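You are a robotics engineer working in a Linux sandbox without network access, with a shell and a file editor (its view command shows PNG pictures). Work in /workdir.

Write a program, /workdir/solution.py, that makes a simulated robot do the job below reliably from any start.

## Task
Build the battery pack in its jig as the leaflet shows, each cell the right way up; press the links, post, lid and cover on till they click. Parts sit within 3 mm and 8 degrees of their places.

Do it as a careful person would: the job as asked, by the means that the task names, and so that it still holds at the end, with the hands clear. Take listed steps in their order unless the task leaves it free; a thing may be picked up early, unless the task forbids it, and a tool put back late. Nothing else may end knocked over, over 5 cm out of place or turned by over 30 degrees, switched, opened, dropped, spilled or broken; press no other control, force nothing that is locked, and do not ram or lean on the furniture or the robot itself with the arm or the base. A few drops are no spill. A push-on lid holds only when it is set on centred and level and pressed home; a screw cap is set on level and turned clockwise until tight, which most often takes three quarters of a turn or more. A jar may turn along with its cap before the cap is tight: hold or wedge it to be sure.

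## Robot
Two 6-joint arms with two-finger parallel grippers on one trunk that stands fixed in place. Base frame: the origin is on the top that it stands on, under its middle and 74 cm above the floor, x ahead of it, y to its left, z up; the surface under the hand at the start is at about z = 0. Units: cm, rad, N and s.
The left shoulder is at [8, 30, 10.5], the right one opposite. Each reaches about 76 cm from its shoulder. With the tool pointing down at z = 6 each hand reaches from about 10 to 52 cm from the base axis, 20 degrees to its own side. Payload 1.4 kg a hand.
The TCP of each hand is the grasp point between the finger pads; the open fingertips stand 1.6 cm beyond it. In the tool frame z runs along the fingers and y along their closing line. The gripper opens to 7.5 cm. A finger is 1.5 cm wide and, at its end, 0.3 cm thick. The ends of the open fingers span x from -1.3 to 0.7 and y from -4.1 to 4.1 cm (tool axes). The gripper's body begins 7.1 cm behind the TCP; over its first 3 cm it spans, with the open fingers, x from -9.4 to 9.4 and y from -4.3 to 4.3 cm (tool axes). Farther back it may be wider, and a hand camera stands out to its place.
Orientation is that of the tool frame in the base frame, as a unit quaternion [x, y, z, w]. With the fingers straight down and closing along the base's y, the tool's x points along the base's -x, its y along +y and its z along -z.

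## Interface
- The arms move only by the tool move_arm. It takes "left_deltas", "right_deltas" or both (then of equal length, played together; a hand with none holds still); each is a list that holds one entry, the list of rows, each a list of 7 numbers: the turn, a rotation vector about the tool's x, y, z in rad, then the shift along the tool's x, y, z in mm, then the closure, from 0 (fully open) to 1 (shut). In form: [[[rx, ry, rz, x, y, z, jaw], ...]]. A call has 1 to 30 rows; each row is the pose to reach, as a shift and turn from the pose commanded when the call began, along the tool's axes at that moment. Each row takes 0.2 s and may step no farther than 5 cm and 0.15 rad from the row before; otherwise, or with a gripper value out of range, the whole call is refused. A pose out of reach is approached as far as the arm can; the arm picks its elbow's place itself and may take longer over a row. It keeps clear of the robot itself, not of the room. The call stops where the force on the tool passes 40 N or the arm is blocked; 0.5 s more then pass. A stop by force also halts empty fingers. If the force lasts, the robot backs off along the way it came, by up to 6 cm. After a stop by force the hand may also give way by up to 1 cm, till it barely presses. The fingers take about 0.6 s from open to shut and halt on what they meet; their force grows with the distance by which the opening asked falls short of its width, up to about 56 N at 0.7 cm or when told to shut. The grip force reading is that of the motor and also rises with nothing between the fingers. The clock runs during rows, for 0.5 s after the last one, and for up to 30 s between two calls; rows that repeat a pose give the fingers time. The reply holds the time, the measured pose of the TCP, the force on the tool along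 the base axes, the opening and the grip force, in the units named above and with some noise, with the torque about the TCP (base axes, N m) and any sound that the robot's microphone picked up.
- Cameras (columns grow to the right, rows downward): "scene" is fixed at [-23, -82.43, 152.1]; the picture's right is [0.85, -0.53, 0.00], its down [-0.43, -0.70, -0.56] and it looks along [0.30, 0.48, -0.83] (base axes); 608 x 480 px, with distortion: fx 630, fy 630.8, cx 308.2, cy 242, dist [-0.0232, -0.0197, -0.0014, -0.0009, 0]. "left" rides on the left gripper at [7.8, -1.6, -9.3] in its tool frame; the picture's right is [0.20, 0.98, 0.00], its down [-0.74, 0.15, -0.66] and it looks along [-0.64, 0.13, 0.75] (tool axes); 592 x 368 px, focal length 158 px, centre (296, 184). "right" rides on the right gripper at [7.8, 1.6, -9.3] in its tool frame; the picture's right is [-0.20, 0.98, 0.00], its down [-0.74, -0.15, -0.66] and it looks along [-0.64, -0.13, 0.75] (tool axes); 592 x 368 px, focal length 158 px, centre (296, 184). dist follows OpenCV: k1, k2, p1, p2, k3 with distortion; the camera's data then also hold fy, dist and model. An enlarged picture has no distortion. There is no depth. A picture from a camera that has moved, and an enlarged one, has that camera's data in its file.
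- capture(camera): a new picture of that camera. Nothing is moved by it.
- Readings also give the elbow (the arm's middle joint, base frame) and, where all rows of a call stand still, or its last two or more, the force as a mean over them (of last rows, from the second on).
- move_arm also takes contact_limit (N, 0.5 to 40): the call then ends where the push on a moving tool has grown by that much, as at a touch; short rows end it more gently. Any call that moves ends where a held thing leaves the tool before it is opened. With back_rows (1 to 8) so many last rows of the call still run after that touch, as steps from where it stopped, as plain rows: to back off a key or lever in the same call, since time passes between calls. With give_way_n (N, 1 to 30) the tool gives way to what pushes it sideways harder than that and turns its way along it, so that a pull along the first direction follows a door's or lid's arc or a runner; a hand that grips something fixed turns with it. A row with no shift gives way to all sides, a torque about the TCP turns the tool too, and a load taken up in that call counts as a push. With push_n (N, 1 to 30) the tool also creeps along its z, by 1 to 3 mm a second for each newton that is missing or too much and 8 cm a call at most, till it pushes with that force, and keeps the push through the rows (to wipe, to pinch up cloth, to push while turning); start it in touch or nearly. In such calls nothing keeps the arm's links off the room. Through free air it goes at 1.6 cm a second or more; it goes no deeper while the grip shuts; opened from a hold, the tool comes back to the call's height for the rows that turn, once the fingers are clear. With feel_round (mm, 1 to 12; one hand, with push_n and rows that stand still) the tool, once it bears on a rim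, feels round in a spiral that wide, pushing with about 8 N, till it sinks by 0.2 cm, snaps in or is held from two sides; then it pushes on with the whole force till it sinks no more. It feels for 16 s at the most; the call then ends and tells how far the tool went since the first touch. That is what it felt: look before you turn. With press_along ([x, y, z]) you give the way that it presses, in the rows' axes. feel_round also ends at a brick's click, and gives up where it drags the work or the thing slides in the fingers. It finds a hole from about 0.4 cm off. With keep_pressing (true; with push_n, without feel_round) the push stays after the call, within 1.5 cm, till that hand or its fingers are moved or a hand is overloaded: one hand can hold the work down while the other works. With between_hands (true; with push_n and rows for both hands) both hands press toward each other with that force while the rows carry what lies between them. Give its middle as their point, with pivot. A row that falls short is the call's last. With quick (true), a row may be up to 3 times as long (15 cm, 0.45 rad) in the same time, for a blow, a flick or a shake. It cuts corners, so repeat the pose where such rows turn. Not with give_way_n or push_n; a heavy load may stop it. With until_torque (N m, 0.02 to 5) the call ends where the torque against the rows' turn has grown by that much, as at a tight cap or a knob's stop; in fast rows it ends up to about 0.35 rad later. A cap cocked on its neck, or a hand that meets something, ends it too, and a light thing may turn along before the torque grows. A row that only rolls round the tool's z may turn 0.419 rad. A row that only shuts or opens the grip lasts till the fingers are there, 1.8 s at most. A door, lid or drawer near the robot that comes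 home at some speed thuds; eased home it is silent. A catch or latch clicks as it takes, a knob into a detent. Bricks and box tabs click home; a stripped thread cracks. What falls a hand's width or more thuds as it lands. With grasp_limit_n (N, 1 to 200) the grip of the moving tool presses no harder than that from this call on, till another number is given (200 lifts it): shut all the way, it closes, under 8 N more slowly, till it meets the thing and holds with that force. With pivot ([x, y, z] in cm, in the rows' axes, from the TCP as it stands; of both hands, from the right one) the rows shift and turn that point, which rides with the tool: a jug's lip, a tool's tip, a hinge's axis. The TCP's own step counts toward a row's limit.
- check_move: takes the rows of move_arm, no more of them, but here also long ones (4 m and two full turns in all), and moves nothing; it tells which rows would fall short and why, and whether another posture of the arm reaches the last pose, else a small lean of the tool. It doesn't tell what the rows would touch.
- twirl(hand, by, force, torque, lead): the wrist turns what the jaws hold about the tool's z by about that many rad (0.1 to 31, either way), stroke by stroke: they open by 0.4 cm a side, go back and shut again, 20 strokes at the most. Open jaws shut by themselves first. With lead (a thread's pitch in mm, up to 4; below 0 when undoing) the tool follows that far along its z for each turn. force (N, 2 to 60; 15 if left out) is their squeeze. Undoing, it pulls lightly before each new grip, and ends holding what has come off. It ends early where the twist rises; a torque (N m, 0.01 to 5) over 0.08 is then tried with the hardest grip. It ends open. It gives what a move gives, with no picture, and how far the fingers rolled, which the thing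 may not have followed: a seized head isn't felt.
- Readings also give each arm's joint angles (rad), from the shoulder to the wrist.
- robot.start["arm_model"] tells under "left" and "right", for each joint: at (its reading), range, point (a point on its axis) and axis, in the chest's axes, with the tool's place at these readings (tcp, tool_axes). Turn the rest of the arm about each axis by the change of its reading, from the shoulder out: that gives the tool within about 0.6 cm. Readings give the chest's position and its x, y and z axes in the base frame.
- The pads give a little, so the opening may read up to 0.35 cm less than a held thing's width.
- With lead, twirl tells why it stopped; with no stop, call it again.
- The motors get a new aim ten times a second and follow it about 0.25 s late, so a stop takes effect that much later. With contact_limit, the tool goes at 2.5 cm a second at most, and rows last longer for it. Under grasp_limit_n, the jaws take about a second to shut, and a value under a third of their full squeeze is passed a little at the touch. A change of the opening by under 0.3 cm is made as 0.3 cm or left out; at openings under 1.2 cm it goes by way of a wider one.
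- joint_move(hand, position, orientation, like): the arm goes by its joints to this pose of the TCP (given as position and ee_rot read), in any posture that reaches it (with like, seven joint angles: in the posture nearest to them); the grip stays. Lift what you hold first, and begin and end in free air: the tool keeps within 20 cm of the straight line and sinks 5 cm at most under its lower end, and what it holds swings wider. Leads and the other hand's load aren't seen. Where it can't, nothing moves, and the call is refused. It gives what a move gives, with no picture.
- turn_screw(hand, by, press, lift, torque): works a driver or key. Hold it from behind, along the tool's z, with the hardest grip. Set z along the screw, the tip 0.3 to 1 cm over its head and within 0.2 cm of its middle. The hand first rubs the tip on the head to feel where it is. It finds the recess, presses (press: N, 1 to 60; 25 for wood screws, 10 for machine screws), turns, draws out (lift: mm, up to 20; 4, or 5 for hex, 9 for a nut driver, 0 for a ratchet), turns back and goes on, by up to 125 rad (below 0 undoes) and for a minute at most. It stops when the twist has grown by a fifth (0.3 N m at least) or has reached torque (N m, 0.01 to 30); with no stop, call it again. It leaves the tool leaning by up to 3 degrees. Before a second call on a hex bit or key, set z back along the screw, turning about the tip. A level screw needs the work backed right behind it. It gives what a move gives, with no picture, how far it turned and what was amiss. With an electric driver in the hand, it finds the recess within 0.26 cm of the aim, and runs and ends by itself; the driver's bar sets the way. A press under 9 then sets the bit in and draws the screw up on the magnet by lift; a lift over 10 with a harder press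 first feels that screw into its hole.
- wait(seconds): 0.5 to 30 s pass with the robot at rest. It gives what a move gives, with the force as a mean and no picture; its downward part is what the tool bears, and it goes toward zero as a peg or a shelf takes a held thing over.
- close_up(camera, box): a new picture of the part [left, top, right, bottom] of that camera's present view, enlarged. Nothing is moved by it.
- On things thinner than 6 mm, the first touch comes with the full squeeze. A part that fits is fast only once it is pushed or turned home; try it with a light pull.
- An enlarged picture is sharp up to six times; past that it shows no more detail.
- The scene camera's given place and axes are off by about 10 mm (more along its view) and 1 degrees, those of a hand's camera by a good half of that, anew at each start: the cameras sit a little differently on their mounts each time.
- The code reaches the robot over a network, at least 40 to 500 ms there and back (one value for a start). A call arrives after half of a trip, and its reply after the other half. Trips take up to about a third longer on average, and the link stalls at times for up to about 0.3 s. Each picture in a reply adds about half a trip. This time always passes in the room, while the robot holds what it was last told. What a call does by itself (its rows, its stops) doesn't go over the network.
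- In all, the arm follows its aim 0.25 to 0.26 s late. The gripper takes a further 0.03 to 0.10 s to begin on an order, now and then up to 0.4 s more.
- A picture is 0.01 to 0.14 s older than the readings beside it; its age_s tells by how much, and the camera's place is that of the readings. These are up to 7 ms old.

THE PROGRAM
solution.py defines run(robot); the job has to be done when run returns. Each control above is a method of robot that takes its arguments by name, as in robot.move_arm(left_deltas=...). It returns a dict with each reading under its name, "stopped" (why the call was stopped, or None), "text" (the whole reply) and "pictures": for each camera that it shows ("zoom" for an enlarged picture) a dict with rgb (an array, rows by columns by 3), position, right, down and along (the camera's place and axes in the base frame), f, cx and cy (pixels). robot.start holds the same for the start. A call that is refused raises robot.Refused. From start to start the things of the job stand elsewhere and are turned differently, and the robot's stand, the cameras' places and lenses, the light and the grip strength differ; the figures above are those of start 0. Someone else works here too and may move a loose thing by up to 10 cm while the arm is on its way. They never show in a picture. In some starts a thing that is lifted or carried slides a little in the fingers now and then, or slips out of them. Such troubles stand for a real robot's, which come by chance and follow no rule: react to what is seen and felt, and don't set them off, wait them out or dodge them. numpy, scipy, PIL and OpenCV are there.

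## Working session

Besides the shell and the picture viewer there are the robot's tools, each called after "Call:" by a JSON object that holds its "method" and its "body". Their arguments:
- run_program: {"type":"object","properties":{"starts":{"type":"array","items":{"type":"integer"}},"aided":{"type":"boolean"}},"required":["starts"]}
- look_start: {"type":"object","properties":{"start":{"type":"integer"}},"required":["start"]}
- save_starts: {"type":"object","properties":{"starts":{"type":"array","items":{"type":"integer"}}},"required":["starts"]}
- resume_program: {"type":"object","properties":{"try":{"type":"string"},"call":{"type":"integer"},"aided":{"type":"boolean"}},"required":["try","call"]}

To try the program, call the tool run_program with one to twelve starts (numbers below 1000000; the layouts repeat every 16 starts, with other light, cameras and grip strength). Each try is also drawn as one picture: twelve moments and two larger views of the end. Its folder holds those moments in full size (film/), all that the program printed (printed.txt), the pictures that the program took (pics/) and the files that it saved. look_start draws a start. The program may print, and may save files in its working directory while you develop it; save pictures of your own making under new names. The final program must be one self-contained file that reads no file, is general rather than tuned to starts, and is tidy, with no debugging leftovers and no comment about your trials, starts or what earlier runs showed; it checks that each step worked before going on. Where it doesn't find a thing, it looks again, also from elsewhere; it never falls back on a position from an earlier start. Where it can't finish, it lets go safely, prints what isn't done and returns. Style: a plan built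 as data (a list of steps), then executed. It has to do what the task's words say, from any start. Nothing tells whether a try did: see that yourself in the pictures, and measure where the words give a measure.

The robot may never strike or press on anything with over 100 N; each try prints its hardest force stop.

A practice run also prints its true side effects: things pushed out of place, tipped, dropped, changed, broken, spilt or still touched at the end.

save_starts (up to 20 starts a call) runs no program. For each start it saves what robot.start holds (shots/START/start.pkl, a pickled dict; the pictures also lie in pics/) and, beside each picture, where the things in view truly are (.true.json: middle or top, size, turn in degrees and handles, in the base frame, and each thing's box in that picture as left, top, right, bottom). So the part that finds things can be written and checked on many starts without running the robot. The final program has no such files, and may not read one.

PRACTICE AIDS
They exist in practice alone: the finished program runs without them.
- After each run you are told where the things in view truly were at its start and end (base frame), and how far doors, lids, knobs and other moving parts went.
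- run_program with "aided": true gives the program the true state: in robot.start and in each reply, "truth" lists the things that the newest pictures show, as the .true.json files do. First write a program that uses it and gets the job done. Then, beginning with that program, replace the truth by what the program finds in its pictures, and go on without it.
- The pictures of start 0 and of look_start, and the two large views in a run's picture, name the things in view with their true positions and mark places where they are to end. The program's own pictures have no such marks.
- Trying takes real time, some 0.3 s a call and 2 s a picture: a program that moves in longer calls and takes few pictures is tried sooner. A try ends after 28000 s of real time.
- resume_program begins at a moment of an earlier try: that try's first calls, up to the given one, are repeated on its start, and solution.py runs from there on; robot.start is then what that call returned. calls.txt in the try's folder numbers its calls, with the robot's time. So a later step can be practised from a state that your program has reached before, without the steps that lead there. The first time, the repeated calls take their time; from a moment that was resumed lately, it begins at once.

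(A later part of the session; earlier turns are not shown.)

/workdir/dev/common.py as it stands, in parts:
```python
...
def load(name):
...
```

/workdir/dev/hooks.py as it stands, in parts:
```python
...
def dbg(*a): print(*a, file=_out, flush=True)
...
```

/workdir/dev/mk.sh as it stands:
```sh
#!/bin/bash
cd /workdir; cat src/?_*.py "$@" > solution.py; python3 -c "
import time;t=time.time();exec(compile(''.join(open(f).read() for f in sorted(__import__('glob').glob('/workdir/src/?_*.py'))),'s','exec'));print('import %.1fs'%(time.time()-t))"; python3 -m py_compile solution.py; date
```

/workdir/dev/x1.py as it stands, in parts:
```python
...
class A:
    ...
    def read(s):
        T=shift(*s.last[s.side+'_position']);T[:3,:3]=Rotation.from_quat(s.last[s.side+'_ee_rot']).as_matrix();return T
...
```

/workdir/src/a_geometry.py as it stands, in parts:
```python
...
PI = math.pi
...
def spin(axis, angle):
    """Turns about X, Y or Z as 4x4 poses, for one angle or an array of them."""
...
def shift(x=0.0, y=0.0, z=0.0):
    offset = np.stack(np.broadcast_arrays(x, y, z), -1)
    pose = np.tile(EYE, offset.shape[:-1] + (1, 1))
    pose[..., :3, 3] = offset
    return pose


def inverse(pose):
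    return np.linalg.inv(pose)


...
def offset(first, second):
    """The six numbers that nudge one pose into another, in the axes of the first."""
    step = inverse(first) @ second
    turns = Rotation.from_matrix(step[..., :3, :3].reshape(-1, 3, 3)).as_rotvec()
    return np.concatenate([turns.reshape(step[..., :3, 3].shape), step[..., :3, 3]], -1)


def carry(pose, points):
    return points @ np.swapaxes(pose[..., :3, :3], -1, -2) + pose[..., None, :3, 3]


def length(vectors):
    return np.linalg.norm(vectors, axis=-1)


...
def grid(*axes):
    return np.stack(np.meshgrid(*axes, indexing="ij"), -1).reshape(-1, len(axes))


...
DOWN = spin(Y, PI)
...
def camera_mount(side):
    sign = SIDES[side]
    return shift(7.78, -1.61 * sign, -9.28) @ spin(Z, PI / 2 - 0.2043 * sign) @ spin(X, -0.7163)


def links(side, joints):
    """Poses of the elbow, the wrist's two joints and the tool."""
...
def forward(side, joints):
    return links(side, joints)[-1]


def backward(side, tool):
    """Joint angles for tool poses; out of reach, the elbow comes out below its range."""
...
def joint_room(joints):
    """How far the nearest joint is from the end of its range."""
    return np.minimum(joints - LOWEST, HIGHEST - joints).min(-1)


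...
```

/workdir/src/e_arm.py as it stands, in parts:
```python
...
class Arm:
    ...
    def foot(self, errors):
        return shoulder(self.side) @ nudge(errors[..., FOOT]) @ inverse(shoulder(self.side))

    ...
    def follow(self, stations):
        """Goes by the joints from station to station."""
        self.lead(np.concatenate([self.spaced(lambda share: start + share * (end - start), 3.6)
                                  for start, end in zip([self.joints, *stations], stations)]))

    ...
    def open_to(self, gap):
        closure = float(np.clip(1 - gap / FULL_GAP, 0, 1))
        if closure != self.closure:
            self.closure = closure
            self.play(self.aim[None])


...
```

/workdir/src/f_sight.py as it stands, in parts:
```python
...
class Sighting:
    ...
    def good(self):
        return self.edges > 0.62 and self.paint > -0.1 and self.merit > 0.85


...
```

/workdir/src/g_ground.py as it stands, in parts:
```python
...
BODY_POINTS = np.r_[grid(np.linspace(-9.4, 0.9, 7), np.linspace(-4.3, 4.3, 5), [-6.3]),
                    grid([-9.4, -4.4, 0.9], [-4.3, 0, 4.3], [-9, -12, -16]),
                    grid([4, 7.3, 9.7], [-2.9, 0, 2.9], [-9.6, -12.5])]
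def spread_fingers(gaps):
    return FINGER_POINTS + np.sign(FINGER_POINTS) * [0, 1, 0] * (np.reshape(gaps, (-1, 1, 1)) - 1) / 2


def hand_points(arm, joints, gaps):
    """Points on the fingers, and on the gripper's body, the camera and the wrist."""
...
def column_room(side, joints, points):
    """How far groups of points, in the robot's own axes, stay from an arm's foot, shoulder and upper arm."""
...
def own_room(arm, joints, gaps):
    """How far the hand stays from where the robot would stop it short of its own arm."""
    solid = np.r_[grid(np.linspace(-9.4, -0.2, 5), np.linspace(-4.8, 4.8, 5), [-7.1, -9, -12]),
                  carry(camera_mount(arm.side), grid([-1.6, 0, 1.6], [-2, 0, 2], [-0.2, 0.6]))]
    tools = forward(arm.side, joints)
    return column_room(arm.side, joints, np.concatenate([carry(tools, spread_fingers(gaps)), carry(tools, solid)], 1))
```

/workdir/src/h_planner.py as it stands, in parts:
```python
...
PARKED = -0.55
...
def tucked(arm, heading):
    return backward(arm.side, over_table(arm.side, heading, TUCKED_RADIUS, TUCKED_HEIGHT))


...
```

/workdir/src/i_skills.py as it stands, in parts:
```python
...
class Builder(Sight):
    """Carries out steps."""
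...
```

View /workdir/tmp/a.png

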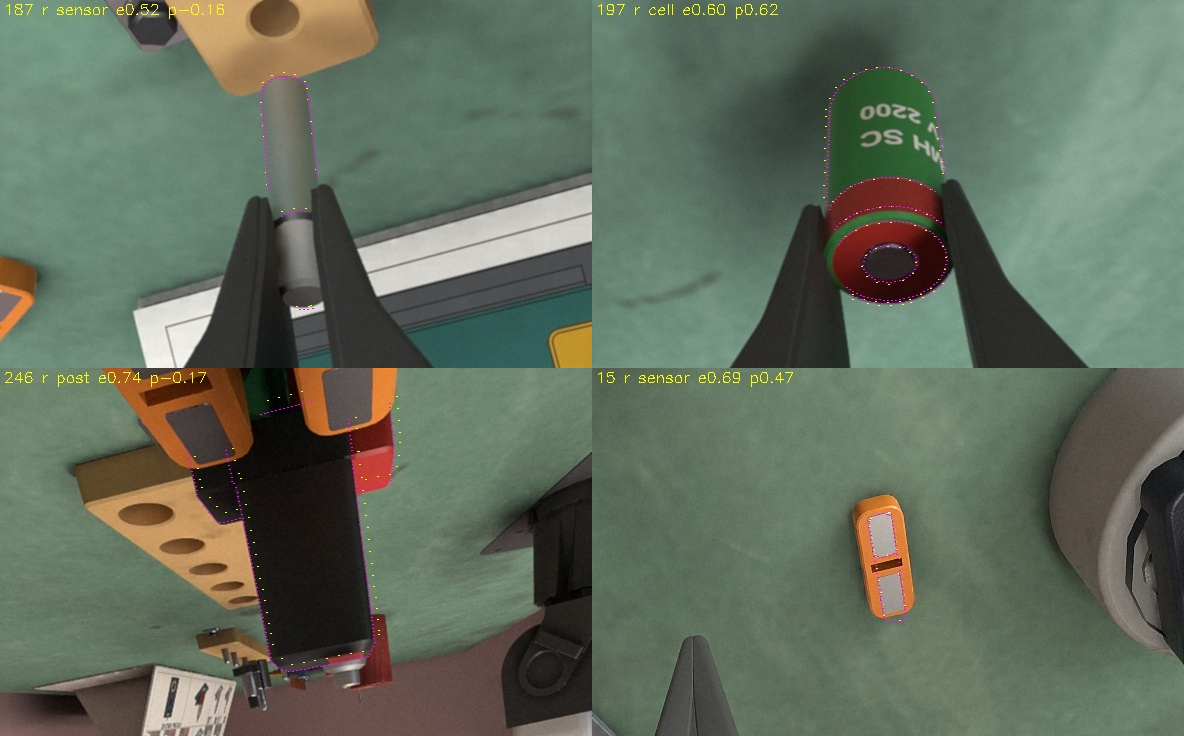

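```bash
cd /workdir && cat > tmp/t2.py <<'E'
exec(open('/workdir/dev/common.py').read())
for n in (1,2,3,4):
    w=load('runs/027_start49/trouble_%02d.pkl'%n);arm=w.arms[1];o=w.arms[0]
    for nm,j in (('joints',arm.joints),):
        f,b=hand_points(arm,j[None],arm.gap);pts=np.concatenate([f,b],1)
        print(n,forward('right',j)[:3,3],'own',own_room(arm,j[None],arm.gap),'across true',column_room(o.side,tucked(o,PARKED),carry(inverse(o.foot(o.errors)),pts)),
          'across nominal',column_room(o.side,tucked(o,PARKED),carry(forward('right',j),np.r_[spread_fingers(arm.gap)[0],BODY_POINTS])[None]))
        P=carry(forward('right',j),np.r_[spread_fingers(arm.gap)[0],BODY_POINTS]);k=length(P[:,:2]).argmin();print('   nearest to mast',P[k],length(P[k,:2]),'max y',P[P[:,1].argmax()],arm.errors[:6],o.errors[:6])
E
python3 tmp/t2.py; grep -h "out of reach" -r runs/0[01]*/printed.txt runs/0[01]*/out.txt 2>/dev/null | grep -o "would meet[^;]*" | sort | uniq -c
```

```text
1 [14.67 26.26  7.13] own [24.689] across true [2.382] across nominal [1.744]
   nearest to mast [16.349 14.867 19.075] 22.097838744044285 max y [15.794 31.383 18.04 ] [-0.002 -0.021  0.029  1.841 -1.951 -0.002] [ 0.007 -0.014  0.035 -5.668 -1.895 -0.572]
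2 [14.54 25.11 21.71] own [23.639] across true [3.145] across nominal [3.176]
   nearest to mast [12.419 11.805 31.394] 17.134031333688185 max y [16.824 27.648 33.324] [-0.002 -0.021  0.029  1.841 -1.951 -0.002] [ 0.007 -0.014  0.035 -5.668 -1.895 -0.572]
3 [ 24.9  -41.4   16.81] own [8.158] across true [63.221] across nominal [63.234]
   nearest to mast [ 18.242 -33.917  26.523] 38.5114279583274 max y [ 18.242 -33.917  26.523] [-0.003 -0.021  0.029  1.825 -2.007  0.124] [ 0.007 -0.013  0.036 -5.776 -1.942 -0.644]
4 [  6.21 -16.34   7.87] own [3.654] across true [36.544] across nominal [36.299]
   nearest to mast [  5.137 -11.795  14.291] 12.864642452456113 max y [16.687 -8.817 21.887] [-0.004 -0.021  0.029  1.832 -2.034  0.174] [ 0.007 -0.013  0.036 -5.774 -1.975 -0.567]
```

```bash
cd /workdir && ls dev tmp | head -120 | tr '\n' ' '; grep -l check_move dev/*.py tmp/*.py runs/*/solution.py 2>/dev/null
```

```text
dev: common.py f1.py fitcell.py fr1.py fr2.py hooks.py ins.py insp.py mk.sh mont.py p1.py plan1.py plan2.py rs.py sub.py x1.py x2.py x3.py x4.py  tmp: a.png b.png c.png cal10.npy cal10_.npy cal10_b.npy cal10_g.npy cal10_gb.npy cal10_gsb.npy cal10_s.npy calx.npy f1.pkl fix.py g0.png g1.png g2.png g3.png lin.pkl mounts.pkl obs10.pkl obs10b.pkl resume.py t1.py t2.py x5.py tmp/x5.py
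runs/003_start1/solution.py
runs/023_start47/solution.py
runs/024_start47/solution.py
```

```bash
cd /workdir && cat tmp/x5.py; ls runs/024_start47; head -c 900 runs/024_start47/printed.txt; tail -n 3 runs/024_start47/calls.txt
```

```text
def run(robot):
    w = Builder(robot); a = w.arms[0]
    a.follow([tucked(a, 0.0)]); a.open_to(3.7)
    rng = np.random.default_rng(1); out = []
    def ok(T):
        st = offset(forward('left', a.aim), T) * [1, 1, 1, 10, 10, 10]
        t = robot.check_move(left_deltas=[[st.tolist() + [a.closure]]])['text']
        return 'every row' in t or 'another posture' in t, t
    texts = {}
    while len(out) < 70:
        z = rng.choice([1.9, 4.5, 4.5, 7.5]); yaw = rng.uniform(-2, 2); lean = math.radians(rng.uniform(-45, 25))
        T = lambda r: shift(6 + r, 30, z) @ spin(Z, yaw) @ spin(Y, -lean) @ DOWN
        rs = np.arange(5, 18, .25); good = np.array([joint_room(backward('left', T(r))) > 0.04 for r in rs])
        if not good[-1] or not good[16]: continue
        lo = len(rs) - good[::-1].argmin() if not good.all() else 0
        first, hi = lo, len(rs) - 1
        while lo < hi:
            mid = (lo + hi) // 2; o, t = ok(T(rs[mid])); texts[''.join(c for c in t if not c.isdigit() and c not in '.-')] = 1
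            if o: hi = mid
            else: lo = mid + 1
        out.append((z, yaw, lean, rs[lo], lo == first))
    pickle.dump(out, open('probe.pkl', 'wb')); dbg(*texts, sep='\n') if 0 else [dbg(t) for t in texts]
calls.txt
dbg
film
film.png
out.txt
pics
printed.txt
probe.pkl
solution.py
408 98.6 s check_move
409 98.8 s check_move
410 99.0 s check_move
```

```bash
cd /workdir && cat > tmp/x6.py <<'E'
def run(robot):
    w = Builder(robot); a = w.arms[1]
    w.arms[0].follow([tucked(w.arms[0], PARKED)]); a.follow([tucked(a, 0.9)]); a.open_to(3.7)
    rng = np.random.default_rng(1); out = []; texts = {}
    def ok(T):
        st = offset(forward('right', a.aim), T) * [1, 1, 1, 10, 10, 10]
        t = robot.check_move(right_deltas=[[st.tolist() + [a.closure]]])['text']
        texts[''.join(c for c in t if not c.isdigit() and c not in '.-')] = t
        return 'every row' in t or 'another posture' in t, t
    while len(out) < 200:
        mast = len(out) % 2
        z = rng.choice([1.9, 4.5, 4.5, 7.5, 12, 17]); yaw = rng.uniform(-PI, PI); lean = math.radians(rng.uniform(-15, 15) if mast and rng.random() < .5 else rng.uniform(-60, 60))
        c = np.array([0, rng.uniform(-18, 18)]) if mast else np.array([6, 30]); h = rng.uniform(-.6, .6) if mast else rng.uniform(-1.6, .5)
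        T = lambda r: shift(*(c + r * np.array([math.cos(h), math.sin(h)])), z) @ spin(Z, yaw) @ spin(Y, -lean) @ DOWN
        rs = np.arange(2, 26, .375); J = np.array([backward('right', T(r)) for r in rs]); good = joint_room(J) > 0.04
        good &= own_room(a, J, 3.7) > .7
        if not good[8:].any(): continue
        top = len(rs) - 1 - good[::-1].argmax(); lo = top
        while lo > 0 and good[lo - 1]: lo -= 1
        if rs[lo] > 9 or top - lo < 12: continue
        first, hi, why = lo, top + 1, ''
        while lo < hi:
            mid = (lo + hi) // 2; o, t = ok(T(rs[mid]))
            if o: hi = mid
            else: lo = mid + 1; why = t
        out.append((mast, T(rs[min(lo, top)]), lo == first, lo > top, why))
    pickle.dump((out, w.arms[0].joints), open('probe.pkl', 'wb')); [dbg(t) for t in texts.values()]
E
dev/mk.sh dev/hooks.py tmp/x6.py
```

```text
import 1.2s
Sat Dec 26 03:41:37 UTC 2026
```

Call:
{"method": "run_program", "body": {"starts": [47], "aided": true}}

```text
start 47: the program ran to its end; ended at 312 s after 1171 calls; force stops 0; side effects: none; picture: runs/028_start47/film.png
truly, at the start (base frame, cm): pack base middle [38.7, 3.4, 2.7], turned -55.0 degrees; green cell middle [25.1, 29.9, 2.5], turned -81.0 degrees; green cell middle [26.4, 21.6, 2.5], turned -81.0 degrees; green cell middle [25.8, 25.7, 2.5], turned -81.0 degrees; green cell middle [27.1, 17.4, 2.5], turned -81.0 degrees; green cell middle [21.0, 4.8, 2.2], turned 64.0 degrees; green cell middle [30.5, 30.7, 2.5], turned -81.0 degrees; green cell middle [42.7, 23.8, 2.2], turned -112.0 degrees; green cell middle [31.1, 26.6, 2.5], turned -81.0 degrees; green cell middle [38.6, 18.2, 2.2], turned 156.0 degrees; green cell middle [33.1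, 14.1, 2.5], turned -81.0 degrees; heat sensor middle [45.2, -15.9, 2.4], turned -81.0 degrees; cell link middle [17.7, -14.7, 0.5], turned 86.0 degrees; cell link middle [29.7, -40.6, 0.5], turned 41.0 degrees; cell link middle [37.3, -37.1, 0.5], turned 25.0 degrees; cell link middle [19.3, -8.2, 0.5], turned 172.0 degrees
truly, at the end (base frame, cm): pack base middle [38.7, 3.4, 2.7], turned -55.0 degrees; green cell middle [25.1, 29.9, 2.5], turned -81.0 degrees; green cell middle [26.4, 21.6, 2.5], turned -81.0 degrees; green cell middle [25.8, 25.7, 2.5], turned -81.0 degrees; green cell middle [27.1, 17.4, 2.5], turned -81.0 degrees; green cell middle [21.0, 4.8, 2.2], turned 64.0 degrees; green cell middle [30.5, 30.7, 2.5], turned -81.0 degrees; green cell middle [42.7, 23.8, 2.2], turned -112.0 degrees; green cell middle [31.1, 26.6, 2.5], turned -81.0 degrees; green cell middle [38.6, 18.2, 2.2], turned 156.0 degrees; green cell middle [33.1, 14.1, 2.5], turned -81.0 degrees; heat sensor middle [45.2, -15.9, 2.4], turned -81.0 degrees; cell link middle [17.7, -14.7, 0.5], turned 86.0 degrees; cell link middle [29.7, -40.6, 0.5], turned 41.0 degrees; cell link middle [37.3, -37.1, 0.5], turned 25.0 degrees; cell link middle [19.3, -8.2, 0.5], turned 172.0 degrees
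```

```bash
cd /workdir && cat > tmp/t3.py <<'E'
exec(open('/workdir/dev/common.py').read())
import re,collections
out,lj=pickle.load(open('runs/028_start47/probe.pkl','rb'))
def pts(T):
    solid = np.r_[grid(np.linspace(-9.4, -0.2, 5), np.linspace(-4.8, 4.8, 5), [-7.1, -9, -12]),carry(camera_mount('right'), grid([-1.6, 0, 1.6], [-2, 0, 2], [-0.2, 0.6]))]
    return carry(T,np.r_[spread_fingers(3.7)[0],solid])
print(collections.Counter((m,f,n,(re.findall(r'would meet[^;,.]*',why) or [why[:60]])[0]) for m,T,f,n,why in out))
for M in (1,0):
  rows=[]
  for m,T,f,n,why in out:
    if m!=M: continue
    P=pts(T);r=(re.findall(r'would meet (?:the )?([^;,.]*)',why) or ['-'])[0]
    if M: k=length(P[:,:2]).argmin();rows.append((length(P[k,:2]),f,n,r,P[k].round(1),T[:3,3].round(1),round(math.degrees(math.acos(-T[2,2])))))
    else: rows.append((column_room('left',lj,carry(T,np.r_[spread_fingers(3.7)[0],BODY_POINTS])[None])[0],f,n,r,T[:3,3].round(1),round(math.degrees(math.acos(-T[2,2])))))
  rows.sort(key=lambda r:r[0])
  for r in [r for r in rows if not r[1]][::2]: print('%.1f'%r[0],*r[2:])
  print('free:',[round(r[0],1) for r in rows if r[1]])
E
python3 tmp/t3.py | cut -c1-250
```

```text
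Counter({(0, np.False_, np.False_, "would meet the robot's body"): 57, (1, np.False_, np.False_, "would meet the robot's body"): 50, (1, np.True_, np.False_, ''): 49, (0, np.False_, np.False_, 'would meet the other arm'): 36, (0, np.False_, np.True_,
0.2 False robot's body [-0.2 -0.1 24.3] [ 4.2 -2.1 12. ] 12
0.3 False robot's body [ 0.2  0.1 15. ] [9.3 4.8 7.5] 4
0.4 False robot's body [ 0.1 -0.4 18.7] [ 9.4 -7.   7.5] 5
0.6 False robot's body [-0.3 -0.5 18.1] [ 6.1 -2.5  7.5] 9
0.8 False robot's body [ 0.3 -0.7 18.2] [ 8.9 -2.6 12. ] 1
1.0 False robot's body [-0.3  0.9 18.3] [ 9.2 -1.9 12. ] 4
1.1 False robot's body [ 1.1  0.1 13.3] [ 9.1 -4.5  4.5] 11
1.2 False robot's body [-0.7 -0.9 18.1] [ 9.4  1.4 12. ] 6
1.3 False robot's body [ 0.6 -1.2 10. ] [10.5  2.4  4.5] 12
1.4 False robot's body [ 0.4 -1.4 16.7] [ 7.6 -4.   7.5] 15
1.7 False robot's body [ 1.1 -1.3 19.3] [ 3.8 -6.   7.5] 11
1.9 False robot's body [-0.5  1.8  8. ] [9.1 5.4 1.9] 8
2.0 False robot's body [ 1.2 -1.6 12.8] [ 7.1 -8.   4.5] 8
2.7 False robot's body [ 2.7 -0.2 12.7] [6.8 3.1 1.9] 30
2.7 False robot's body [ 2.1 -1.8 12.2] [  6.1 -10.1   4.5] 4
2.9 False robot's body [ 2.2  1.9 11. ] [9.4 0.7 4.5] 7
3.2 False robot's body [ 1.1  3.  14.7] [3.4 7.2 4.5] 26
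3.6 False robot's body [ 2.9 -2.1 10. ] [12.7 -2.7  1.9] 7
4.0 False robot's body [-1.3 -3.8 13.1] [ 3.4 -7.4  1.9] 5
4.3 False robot's body [ 3.3 -2.7  8.2] [ 4.  -7.3  1.9] 1
4.5 False robot's body [-0.5  4.5 15.3] [4.2 6.  4.5] 7
5.2 False robot's body [ 4.9 -1.8  5.5] [ 7.9 -9.4  1.9] 42
8.9 False robot's body [ 2.8 -8.4 11. ] [  9.6 -17.    4.5] 10
11.7 False robot's body [ 8.3 -8.2 13.1] [ 12.8 -18.7   1.9] 5
13.7 False robot's body [ 1.  13.7 10.4] [11.4 17.9  4.5] 12
16.3 False robot's body [15.1 -6.3  7.4] [ 13.4 -21.9   4.5] 41
free: [np.float64(0.1), np.float64(0.3), np.float64(0.6), np.float64(0.6), np.float64(0.7), np.float64(0.8), np.float64(0.8), np.float64(1.3), np.float64(1.4), np.float64(1.4), np.float64(1.5), np.float64(2.1), np.float64(2.3), np.float64(2.6), np.fl
-3.2 True other arm [12.5 32.3  1.9] 38
-2.2 True other arm [14.5 32.1  4.5] 54
0.1 False other arm [16.5 34.4  4.5] 54
0.2 False other arm [17.7 33.3  4.5] 56
0.2 False other arm [17.9 32.5  4.5] 51
0.5 False other arm [ 6.  23.9 12. ] 42
0.5 False other arm [17.1 32.4  1.9] 43
0.8 False other arm [18.4 28.3  7.5] 53
0.9 False other arm [12.2 23.8  7.5] 26
1.1 False other arm [11.5 22.7  1.9] 24
1.1 False other arm [ 8.6 23.6 12. ] 58
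1.2 False robot's body [13.4 21.9  4.5] 22
1.2 False other arm [15.7 28.2  4.5] 54
1.3 False other arm [15.  27.1  4.5] 58
1.4 False other arm [11.5 21.4 12. ] 30
1.5 False other arm [10.1 24.9 17. ] 56
1.5 False other arm [10.2 22.3 12. ] 29
1.6 False other arm [17.2 28.1  4.5] 39
1.8 False robot's body [ 8.5 19.7  7.5] 24
1.9 False robot's body [ 7.3 22.1  7.5] 51
1.9 False robot's body [ 9.4 22.3  1.9] 60
2.1 False robot's body [14.2 23.8  1.9] 49
2.1 False robot's body [11.1 20.7  1.9] 44
2.2 False robot's body [ 9.2 16.8  1.9] 21
2.3 False other arm [10.8 23.1  7.5] 58
2.4 False other arm [ 8.4 19.3 12. ] 26
2.7 False robot's body [ 8.2 16.9  4.5] 17
2.8 False robot's body [13.2 22.2  4.5] 41
3.0 False other arm [13.9 20.8  4.5] 36
3.1 False robot's body [21.8 29.   7.5] 58
3.2 False robot's body [12.5 23.6  1.9] 55
3.6 False other arm [ 8.9 20.2 17. ] 32
3.7 False other arm [11.5 20.1  7.5] 31
3.8 False robot's body [ 9.9 18.9  4.5] 18
3.9 False robot's body [12.6 18.5  1.9] 35
4.1 False robot's body [13.4 24.   4.5] 59
4.1 False robot's body [13.  22.   4.5] 44
4.3 False robot's body [12.5 18.9  4.5] 37
4.4 False robot's body [ 8.6 18.5  7.5] 37
4.5 False robot's body [ 9.3 16.8  4.5] 27
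4.7 False robot's body [10.5 18.7  7.5] 38
5.1 False robot's body [19.6 21.2  1.9] 36
5.5 False robot's body [ 6.9 17.2  7.5] 29
6.0 False robot's body [ 8.6 17.   4.5] 42
6.4 False robot's body [11.2 16.2  1.9] 2
6.8 False robot's body [13.3 16.4  1.9] 37
7.1 False robot's body [ 5.8 15.6  1.9] 27
7.6 False robot's body [ 6.2 16.   4.5] 50
7.7 False robot's body [ 7.1 16.   4.5] 27
12.4 False robot's body [12.5 11.9  4.5] 47
free: [np.float64(1.5)]
```

```bash
cd /workdir && cat > tmp/t4.py <<'E'
exec(open('/workdir/tmp/t3.py').read().split('print(coll')[0])
from scipy.optimize import differential_evolution as de
S=[(pts(T),f,T,why) for m,T,f,n,why in out if m and not n]
P=np.array([s[0] for s in S]);F=np.array([s[1] for s in S])
def box(p):
    q=np.abs(P-[p[0],0,p[1]])-p[2:5];return (length(np.maximum(q,0))+np.minimum(q.max(-1),0)).min(1)-p[5]
def cost(p):
    d=box(p)-.2;r=np.where(F,np.minimum(d,0),d);return np.log1p((r/.4)**2).sum()
r=de(cost,[(-15,8),(0,25),(0,10),(0,32),(0,15),(0,8)],seed=1,maxiter=150,tol=1e-3);print(r.x,r.fun)
d=box(r.x);print(np.sort(d[~F]).round(1));print(np.sort(d[F]).round(1))
for s,x in zip(S,d):
    if not s[1] and x>1.5: print(x.round(1),s[2][:3,3].round(1),backward('right',s[2]).round(2),s[3][:200].replace('\n',' '))
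E
python3 tmp/t4.py | cut -c1-330
```

```text
[ 7.795 10.664  3.485 15.299  0.     0.   ] 4.918934510321246
[0.  0.  0.  0.  0.  0.  0.  0.  0.  0.  0.  0.1 0.1 0.1 0.1 0.1 0.1 0.1 0.1 0.1 0.1 0.1 0.1 0.2 0.2 0.2 0.2 0.2 0.2 0.2 0.2 0.2 0.2 0.2 0.2 0.2 0.2 0.2 0.2 0.2 0.2 0.2 0.2 0.2 0.2 0.3 0.3 0.3 0.5
 0.5]
[0.  0.  0.  0.1 0.1 0.1 0.1 0.1 0.1 0.1 0.2 0.2 0.2 0.2 0.2 0.2 0.2 0.2 0.2 0.3 0.3 0.3 0.3 0.3 0.3 0.4 0.4 0.4 0.4 0.6 0.7 0.8 0.8 1.  1.2 1.5 2.3 2.6 4.6 4.6 4.6 4.6 4.6 4.7 4.7 4.7 4.7 4.7 4.8]
```

```bash
cd /workdir && cat > tmp/t4.py <<'E'
exec(open('/workdir/tmp/t3.py').read().split('print(coll')[0])
for m,T,f,n,why in out:
    if m and not f:
        j=backward('right',T);el,pi_,wr,_=links('right',j);P=pts(T)
        print(T[:3,3].round(1),'t%2d'%math.degrees(math.acos(-T[2,2])),j.round(2),'minx',P[P[:,0].argmin()].round(1),'pitch',pi_[:3,3].round(1))
print([why for m,T,f,n,why in out if m and not f][0])
print('free')
for m,T,f,n,why in out[:60]:
    if m and f:
        j=backward('right',T);P=pts(T);print(T[:3,3].round(1),j.round(2),'minx',P[P[:,0].argmin()].round(1))
E
python3 tmp/t4.py | cut -c1-330 | sed -n '1,26p;51,70p'
```

```text
[6.3 5.8 1.9] t 5 [ 1.41  0.31  1.91  0.89  0.09 -1.9 ] minx [-1.4 10.4 10.9] pitch [11.5  2.8 25.5]
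[ 7.1 -8.   4.5] t 7 [ 1.6  -0.13  2.25  0.95  0.11  1.01] minx [-2.5 -7.9 12.8] pitch [ 5.3 -7.4 29. ]
[3.4 7.2 4.5] t25 [1.56 0.32 1.77 0.87 0.41 1.14] minx [-3.5  5.  15. ] pitch [ 6.4  4.6 28.7]
[ 7.6 -4.   7.5] t14 [ 1.51 -0.07  2.07  0.99  0.21  0.95] minx [-1.1 -3.3 16.7] pitch [ 7.5 -5.  32. ]
[ 9.4  1.4 12. ] t 6 [ 1.66  0.17  1.68  1.3  -0.11  1.47] minx [-1.3 -3.3 22.9] pitch [ 3.2  1.5 35.5]
[9.4 0.7 4.5] t 6 [ 1.59  0.39  1.71  1.14 -0.07  0.68] minx [-1.2  5.8 15.3] pitch [ 5.3  6.2 27.9]
[9.3 4.8 7.5] t 3 [ 1.4   0.38  1.57  1.16 -0.05 -0.89] minx [-0.7  3.2 15. ] pitch [12.2  6.2 31.8]
[ 7.9 -9.4  1.9] t41 [ 1.41  0.69  1.7   1.47  0.06 -0.07] minx [ 4.1 -9.8 14. ] pitch [12.3  9.4 16.9]
[ 8.9 -2.6 12. ] t 1 [ 1.59  0.13  1.71  1.32 -0.01  0.81] minx [-1.4  0.4 23.8] pitch [ 5.5  0.7 35.9]
[ 8.3 -0.6  7.5] t17 [1.47 0.05 1.96 0.99 0.27 1.07] minx [-0.1 -0.9 17.1] pitch [ 8.8 -2.1 32. ]
[3.3 7.3 4.5] t 6 [ 1.63  0.72  1.2   1.34  0.01 -0.09] minx [-1.4  8.4 11.5] pitch [ 3.5 14.3 27.9]
[9.1 5.4 1.9] t 2 [ 1.44  0.49  1.63  0.98 -0.02 -0.44] minx [ 1.  -0.6  9.6] pitch [11.   8.2 26.1]
[ 6.1 -5.6  4.5] t 0 [ 1.5   0.09  2.05  0.99 -0.   -0.42] minx [ -1.3 -12.   12.6] pitch [ 8.1 -1.8 28.6]
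[ 3.6  2.6 12. ] t 2 [ 1.54  0.15  1.68  1.33 -0.03 -2.  ] minx [-5.2  7.4 19.7] pitch [ 7.   1.1 36.2]
[11.1  9.5  4.5] t20 [ 1.46  0.37  1.71  0.74 -0.16 -0.44] minx [2.  1.9 8.9] pitch [ 9.9  5.6 28.6]
[ 4.  -7.3  1.9] t 1 [ 1.48 -0.09  2.34  0.89 -0.02 -1.55] minx [-5.9 -6.2  9.8] pitch [ 8.  -7.6 26. ]
[ 8.3 17.5  1.9] t 9 [ 1.38  0.71  1.33  1.03  0.16 -1.99] minx [ 1.8 22.4 11.6] pitch [14.1 12.9 24.9]
[10.5  9.   4.5] t 5 [ 1.6   0.39  1.7   1.02 -0.09  1.96] minx [-1.1  9.1 15.5] pitch [ 5.   6.3 28. ]
[ 13.4 -21.9   4.5] t40 [ 1.01  0.31  2.18  1.36 -0.09  0.11] minx [  9.5 -21.9  16.6] pitch [21.7 -4.8 19.8]
[ 3.4 -7.4  1.9] t 4 [ 1.43 -0.1   2.37  0.87  0.08 -1.57] minx [-5.5 -5.7 10.8] pitch [ 9.1 -8.2 25.5]
[10.5  2.4  4.5] t12 [ 1.42  0.23  1.88  0.88 -0.15 -0.73] minx [ 0.  -1.5 10.5] pitch [10.9  1.7 29. ]
[ 4.2 -2.1 12. ] t11 [ 1.62  0.01  1.82  1.13 -0.09 -0.47] minx [ -3.4 -10.2  18.1] pitch [ 4.7 -2.6 36.5]
[7.4 2.9 4.5] t10 [ 1.35  0.46  1.63  1.17  0.15 -0.89] minx [-0.8  2.9 14.1] pitch [14.2  7.  27.4]
[  6.1 -10.1   4.5] t 3 [ 1.66 -0.15  2.27  0.96  0.04  0.62] minx [-3.4 -6.5 12.2] pitch [ 4.  -8.  28.8]
[ 6.1 -2.5  7.5] t 8 [ 1.32 -0.    2.06  1.08  0.15 -1.61] minx [-1.8  0.3 17. ] pitch [12.7 -4.5 30.7]
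[3.2 7.2 4.5] t 9 [ 1.46  0.38  1.73  1.01  0.16 -1.67] minx [-4.8  9.3 14.1] pitch [10.   5.6 27.6]
[ 2.3  3.8 12. ] t 3 [1.7  0.38 1.38 1.32 0.01 0.14] minx [-4.7 11.1 19.6] pitch [ 1.4  6.7 36.2]
right hand would fall short: row 1 (row 1: the arm would meet the robot's body; short by 1.2 cm and 0.052 rad; no clear posture reaches the last pose from here; it does with the tool turned by [-0.227, 0.122, 0.017] rad about the base axes)
free
[ 1.9  7.3 12. ] [ 1.68  0.42  1.32  1.23 -0.01 -0.09] minx [-3.1 15.3 20.6]
[  1.9 -18.4  12. ] [ 1.7  -0.39  2.17  1.41  0.03 -0.5 ] minx [ -4.5 -25.1  20.6]
[ 4.4 -2.4 17. ] [ 1.71 -0.07  1.7   1.32 -0.35 -1.06] minx [-7.1 -6.1 21. ]
[ 1.9 -9.7 12. ] [ 1.58 -0.24  2.05  1.33 -0.02 -1.44] minx [ -7.9 -10.7  19.9]
[  6.5 -14.6   7.5] [ 0.66 -0.53  2.59  1.19  0.51 -1.35] minx [  3.5 -11.4  19.4]
[ 1.8  2.3 17. ] [ 1.68  0.3   1.28  1.46 -0.03 -0.31] minx [-3.7 -6.6 24.2]
[ 1.7 13.1 12. ] [ 1.65  0.66  0.94  1.39 -0.14 -0.76] minx [-7.7  7.2 18.1]
[ 2.1  8.  12. ] [1.71 0.5  1.21 1.34 0.06 0.57] minx [-7.1 11.4 20.1]
[ 2.  -7.8  4.5] [ 1.36 -0.15  2.36  0.96  0.78  1.62] minx [ -0.6 -12.2  16.2]
[ 4.2 -4.6 17. ] [ 1.7  -0.18  1.8   1.25 -0.27 -0.77] minx [ -5.7 -11.2  21.2]
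[  6.  -13.2   1.9] [ 1.7  -0.34  2.52  0.96  0.13  1.54] minx [-2.8 -9.2 10.2]
[  5.1 -13.1   4.5] [ 1.7  -0.23  2.34  0.99  0.01  0.37] minx [-3.5 -7.3 12. ]
[1.9 9.  7.5] [1.71 0.53 1.33 1.18 0.06 0.52] minx [-7.1 12.8 15.6]
[ 1.9 14.   7.5] [ 1.38  0.48  1.62  0.89  0.54 -1.85] minx [-1.5 16.  19.5]
[  6.7 -12.3  12. ] [ 1.68 -0.3   2.09  1.49 -0.4  -1.9 ] minx [-5.1 -9.6 15.5]
[ 7.9  4.1 17. ] [ 1.7  -0.39  2.26  0.31 -0.47 -0.3 ] minx [-0.6 -3.3 23.3]
[ 2.4 -3.2 17. ] [ 1.7  -0.01  1.63  1.46 -0.24 -1.32] minx [-8.9 -3.8 22.7]
```

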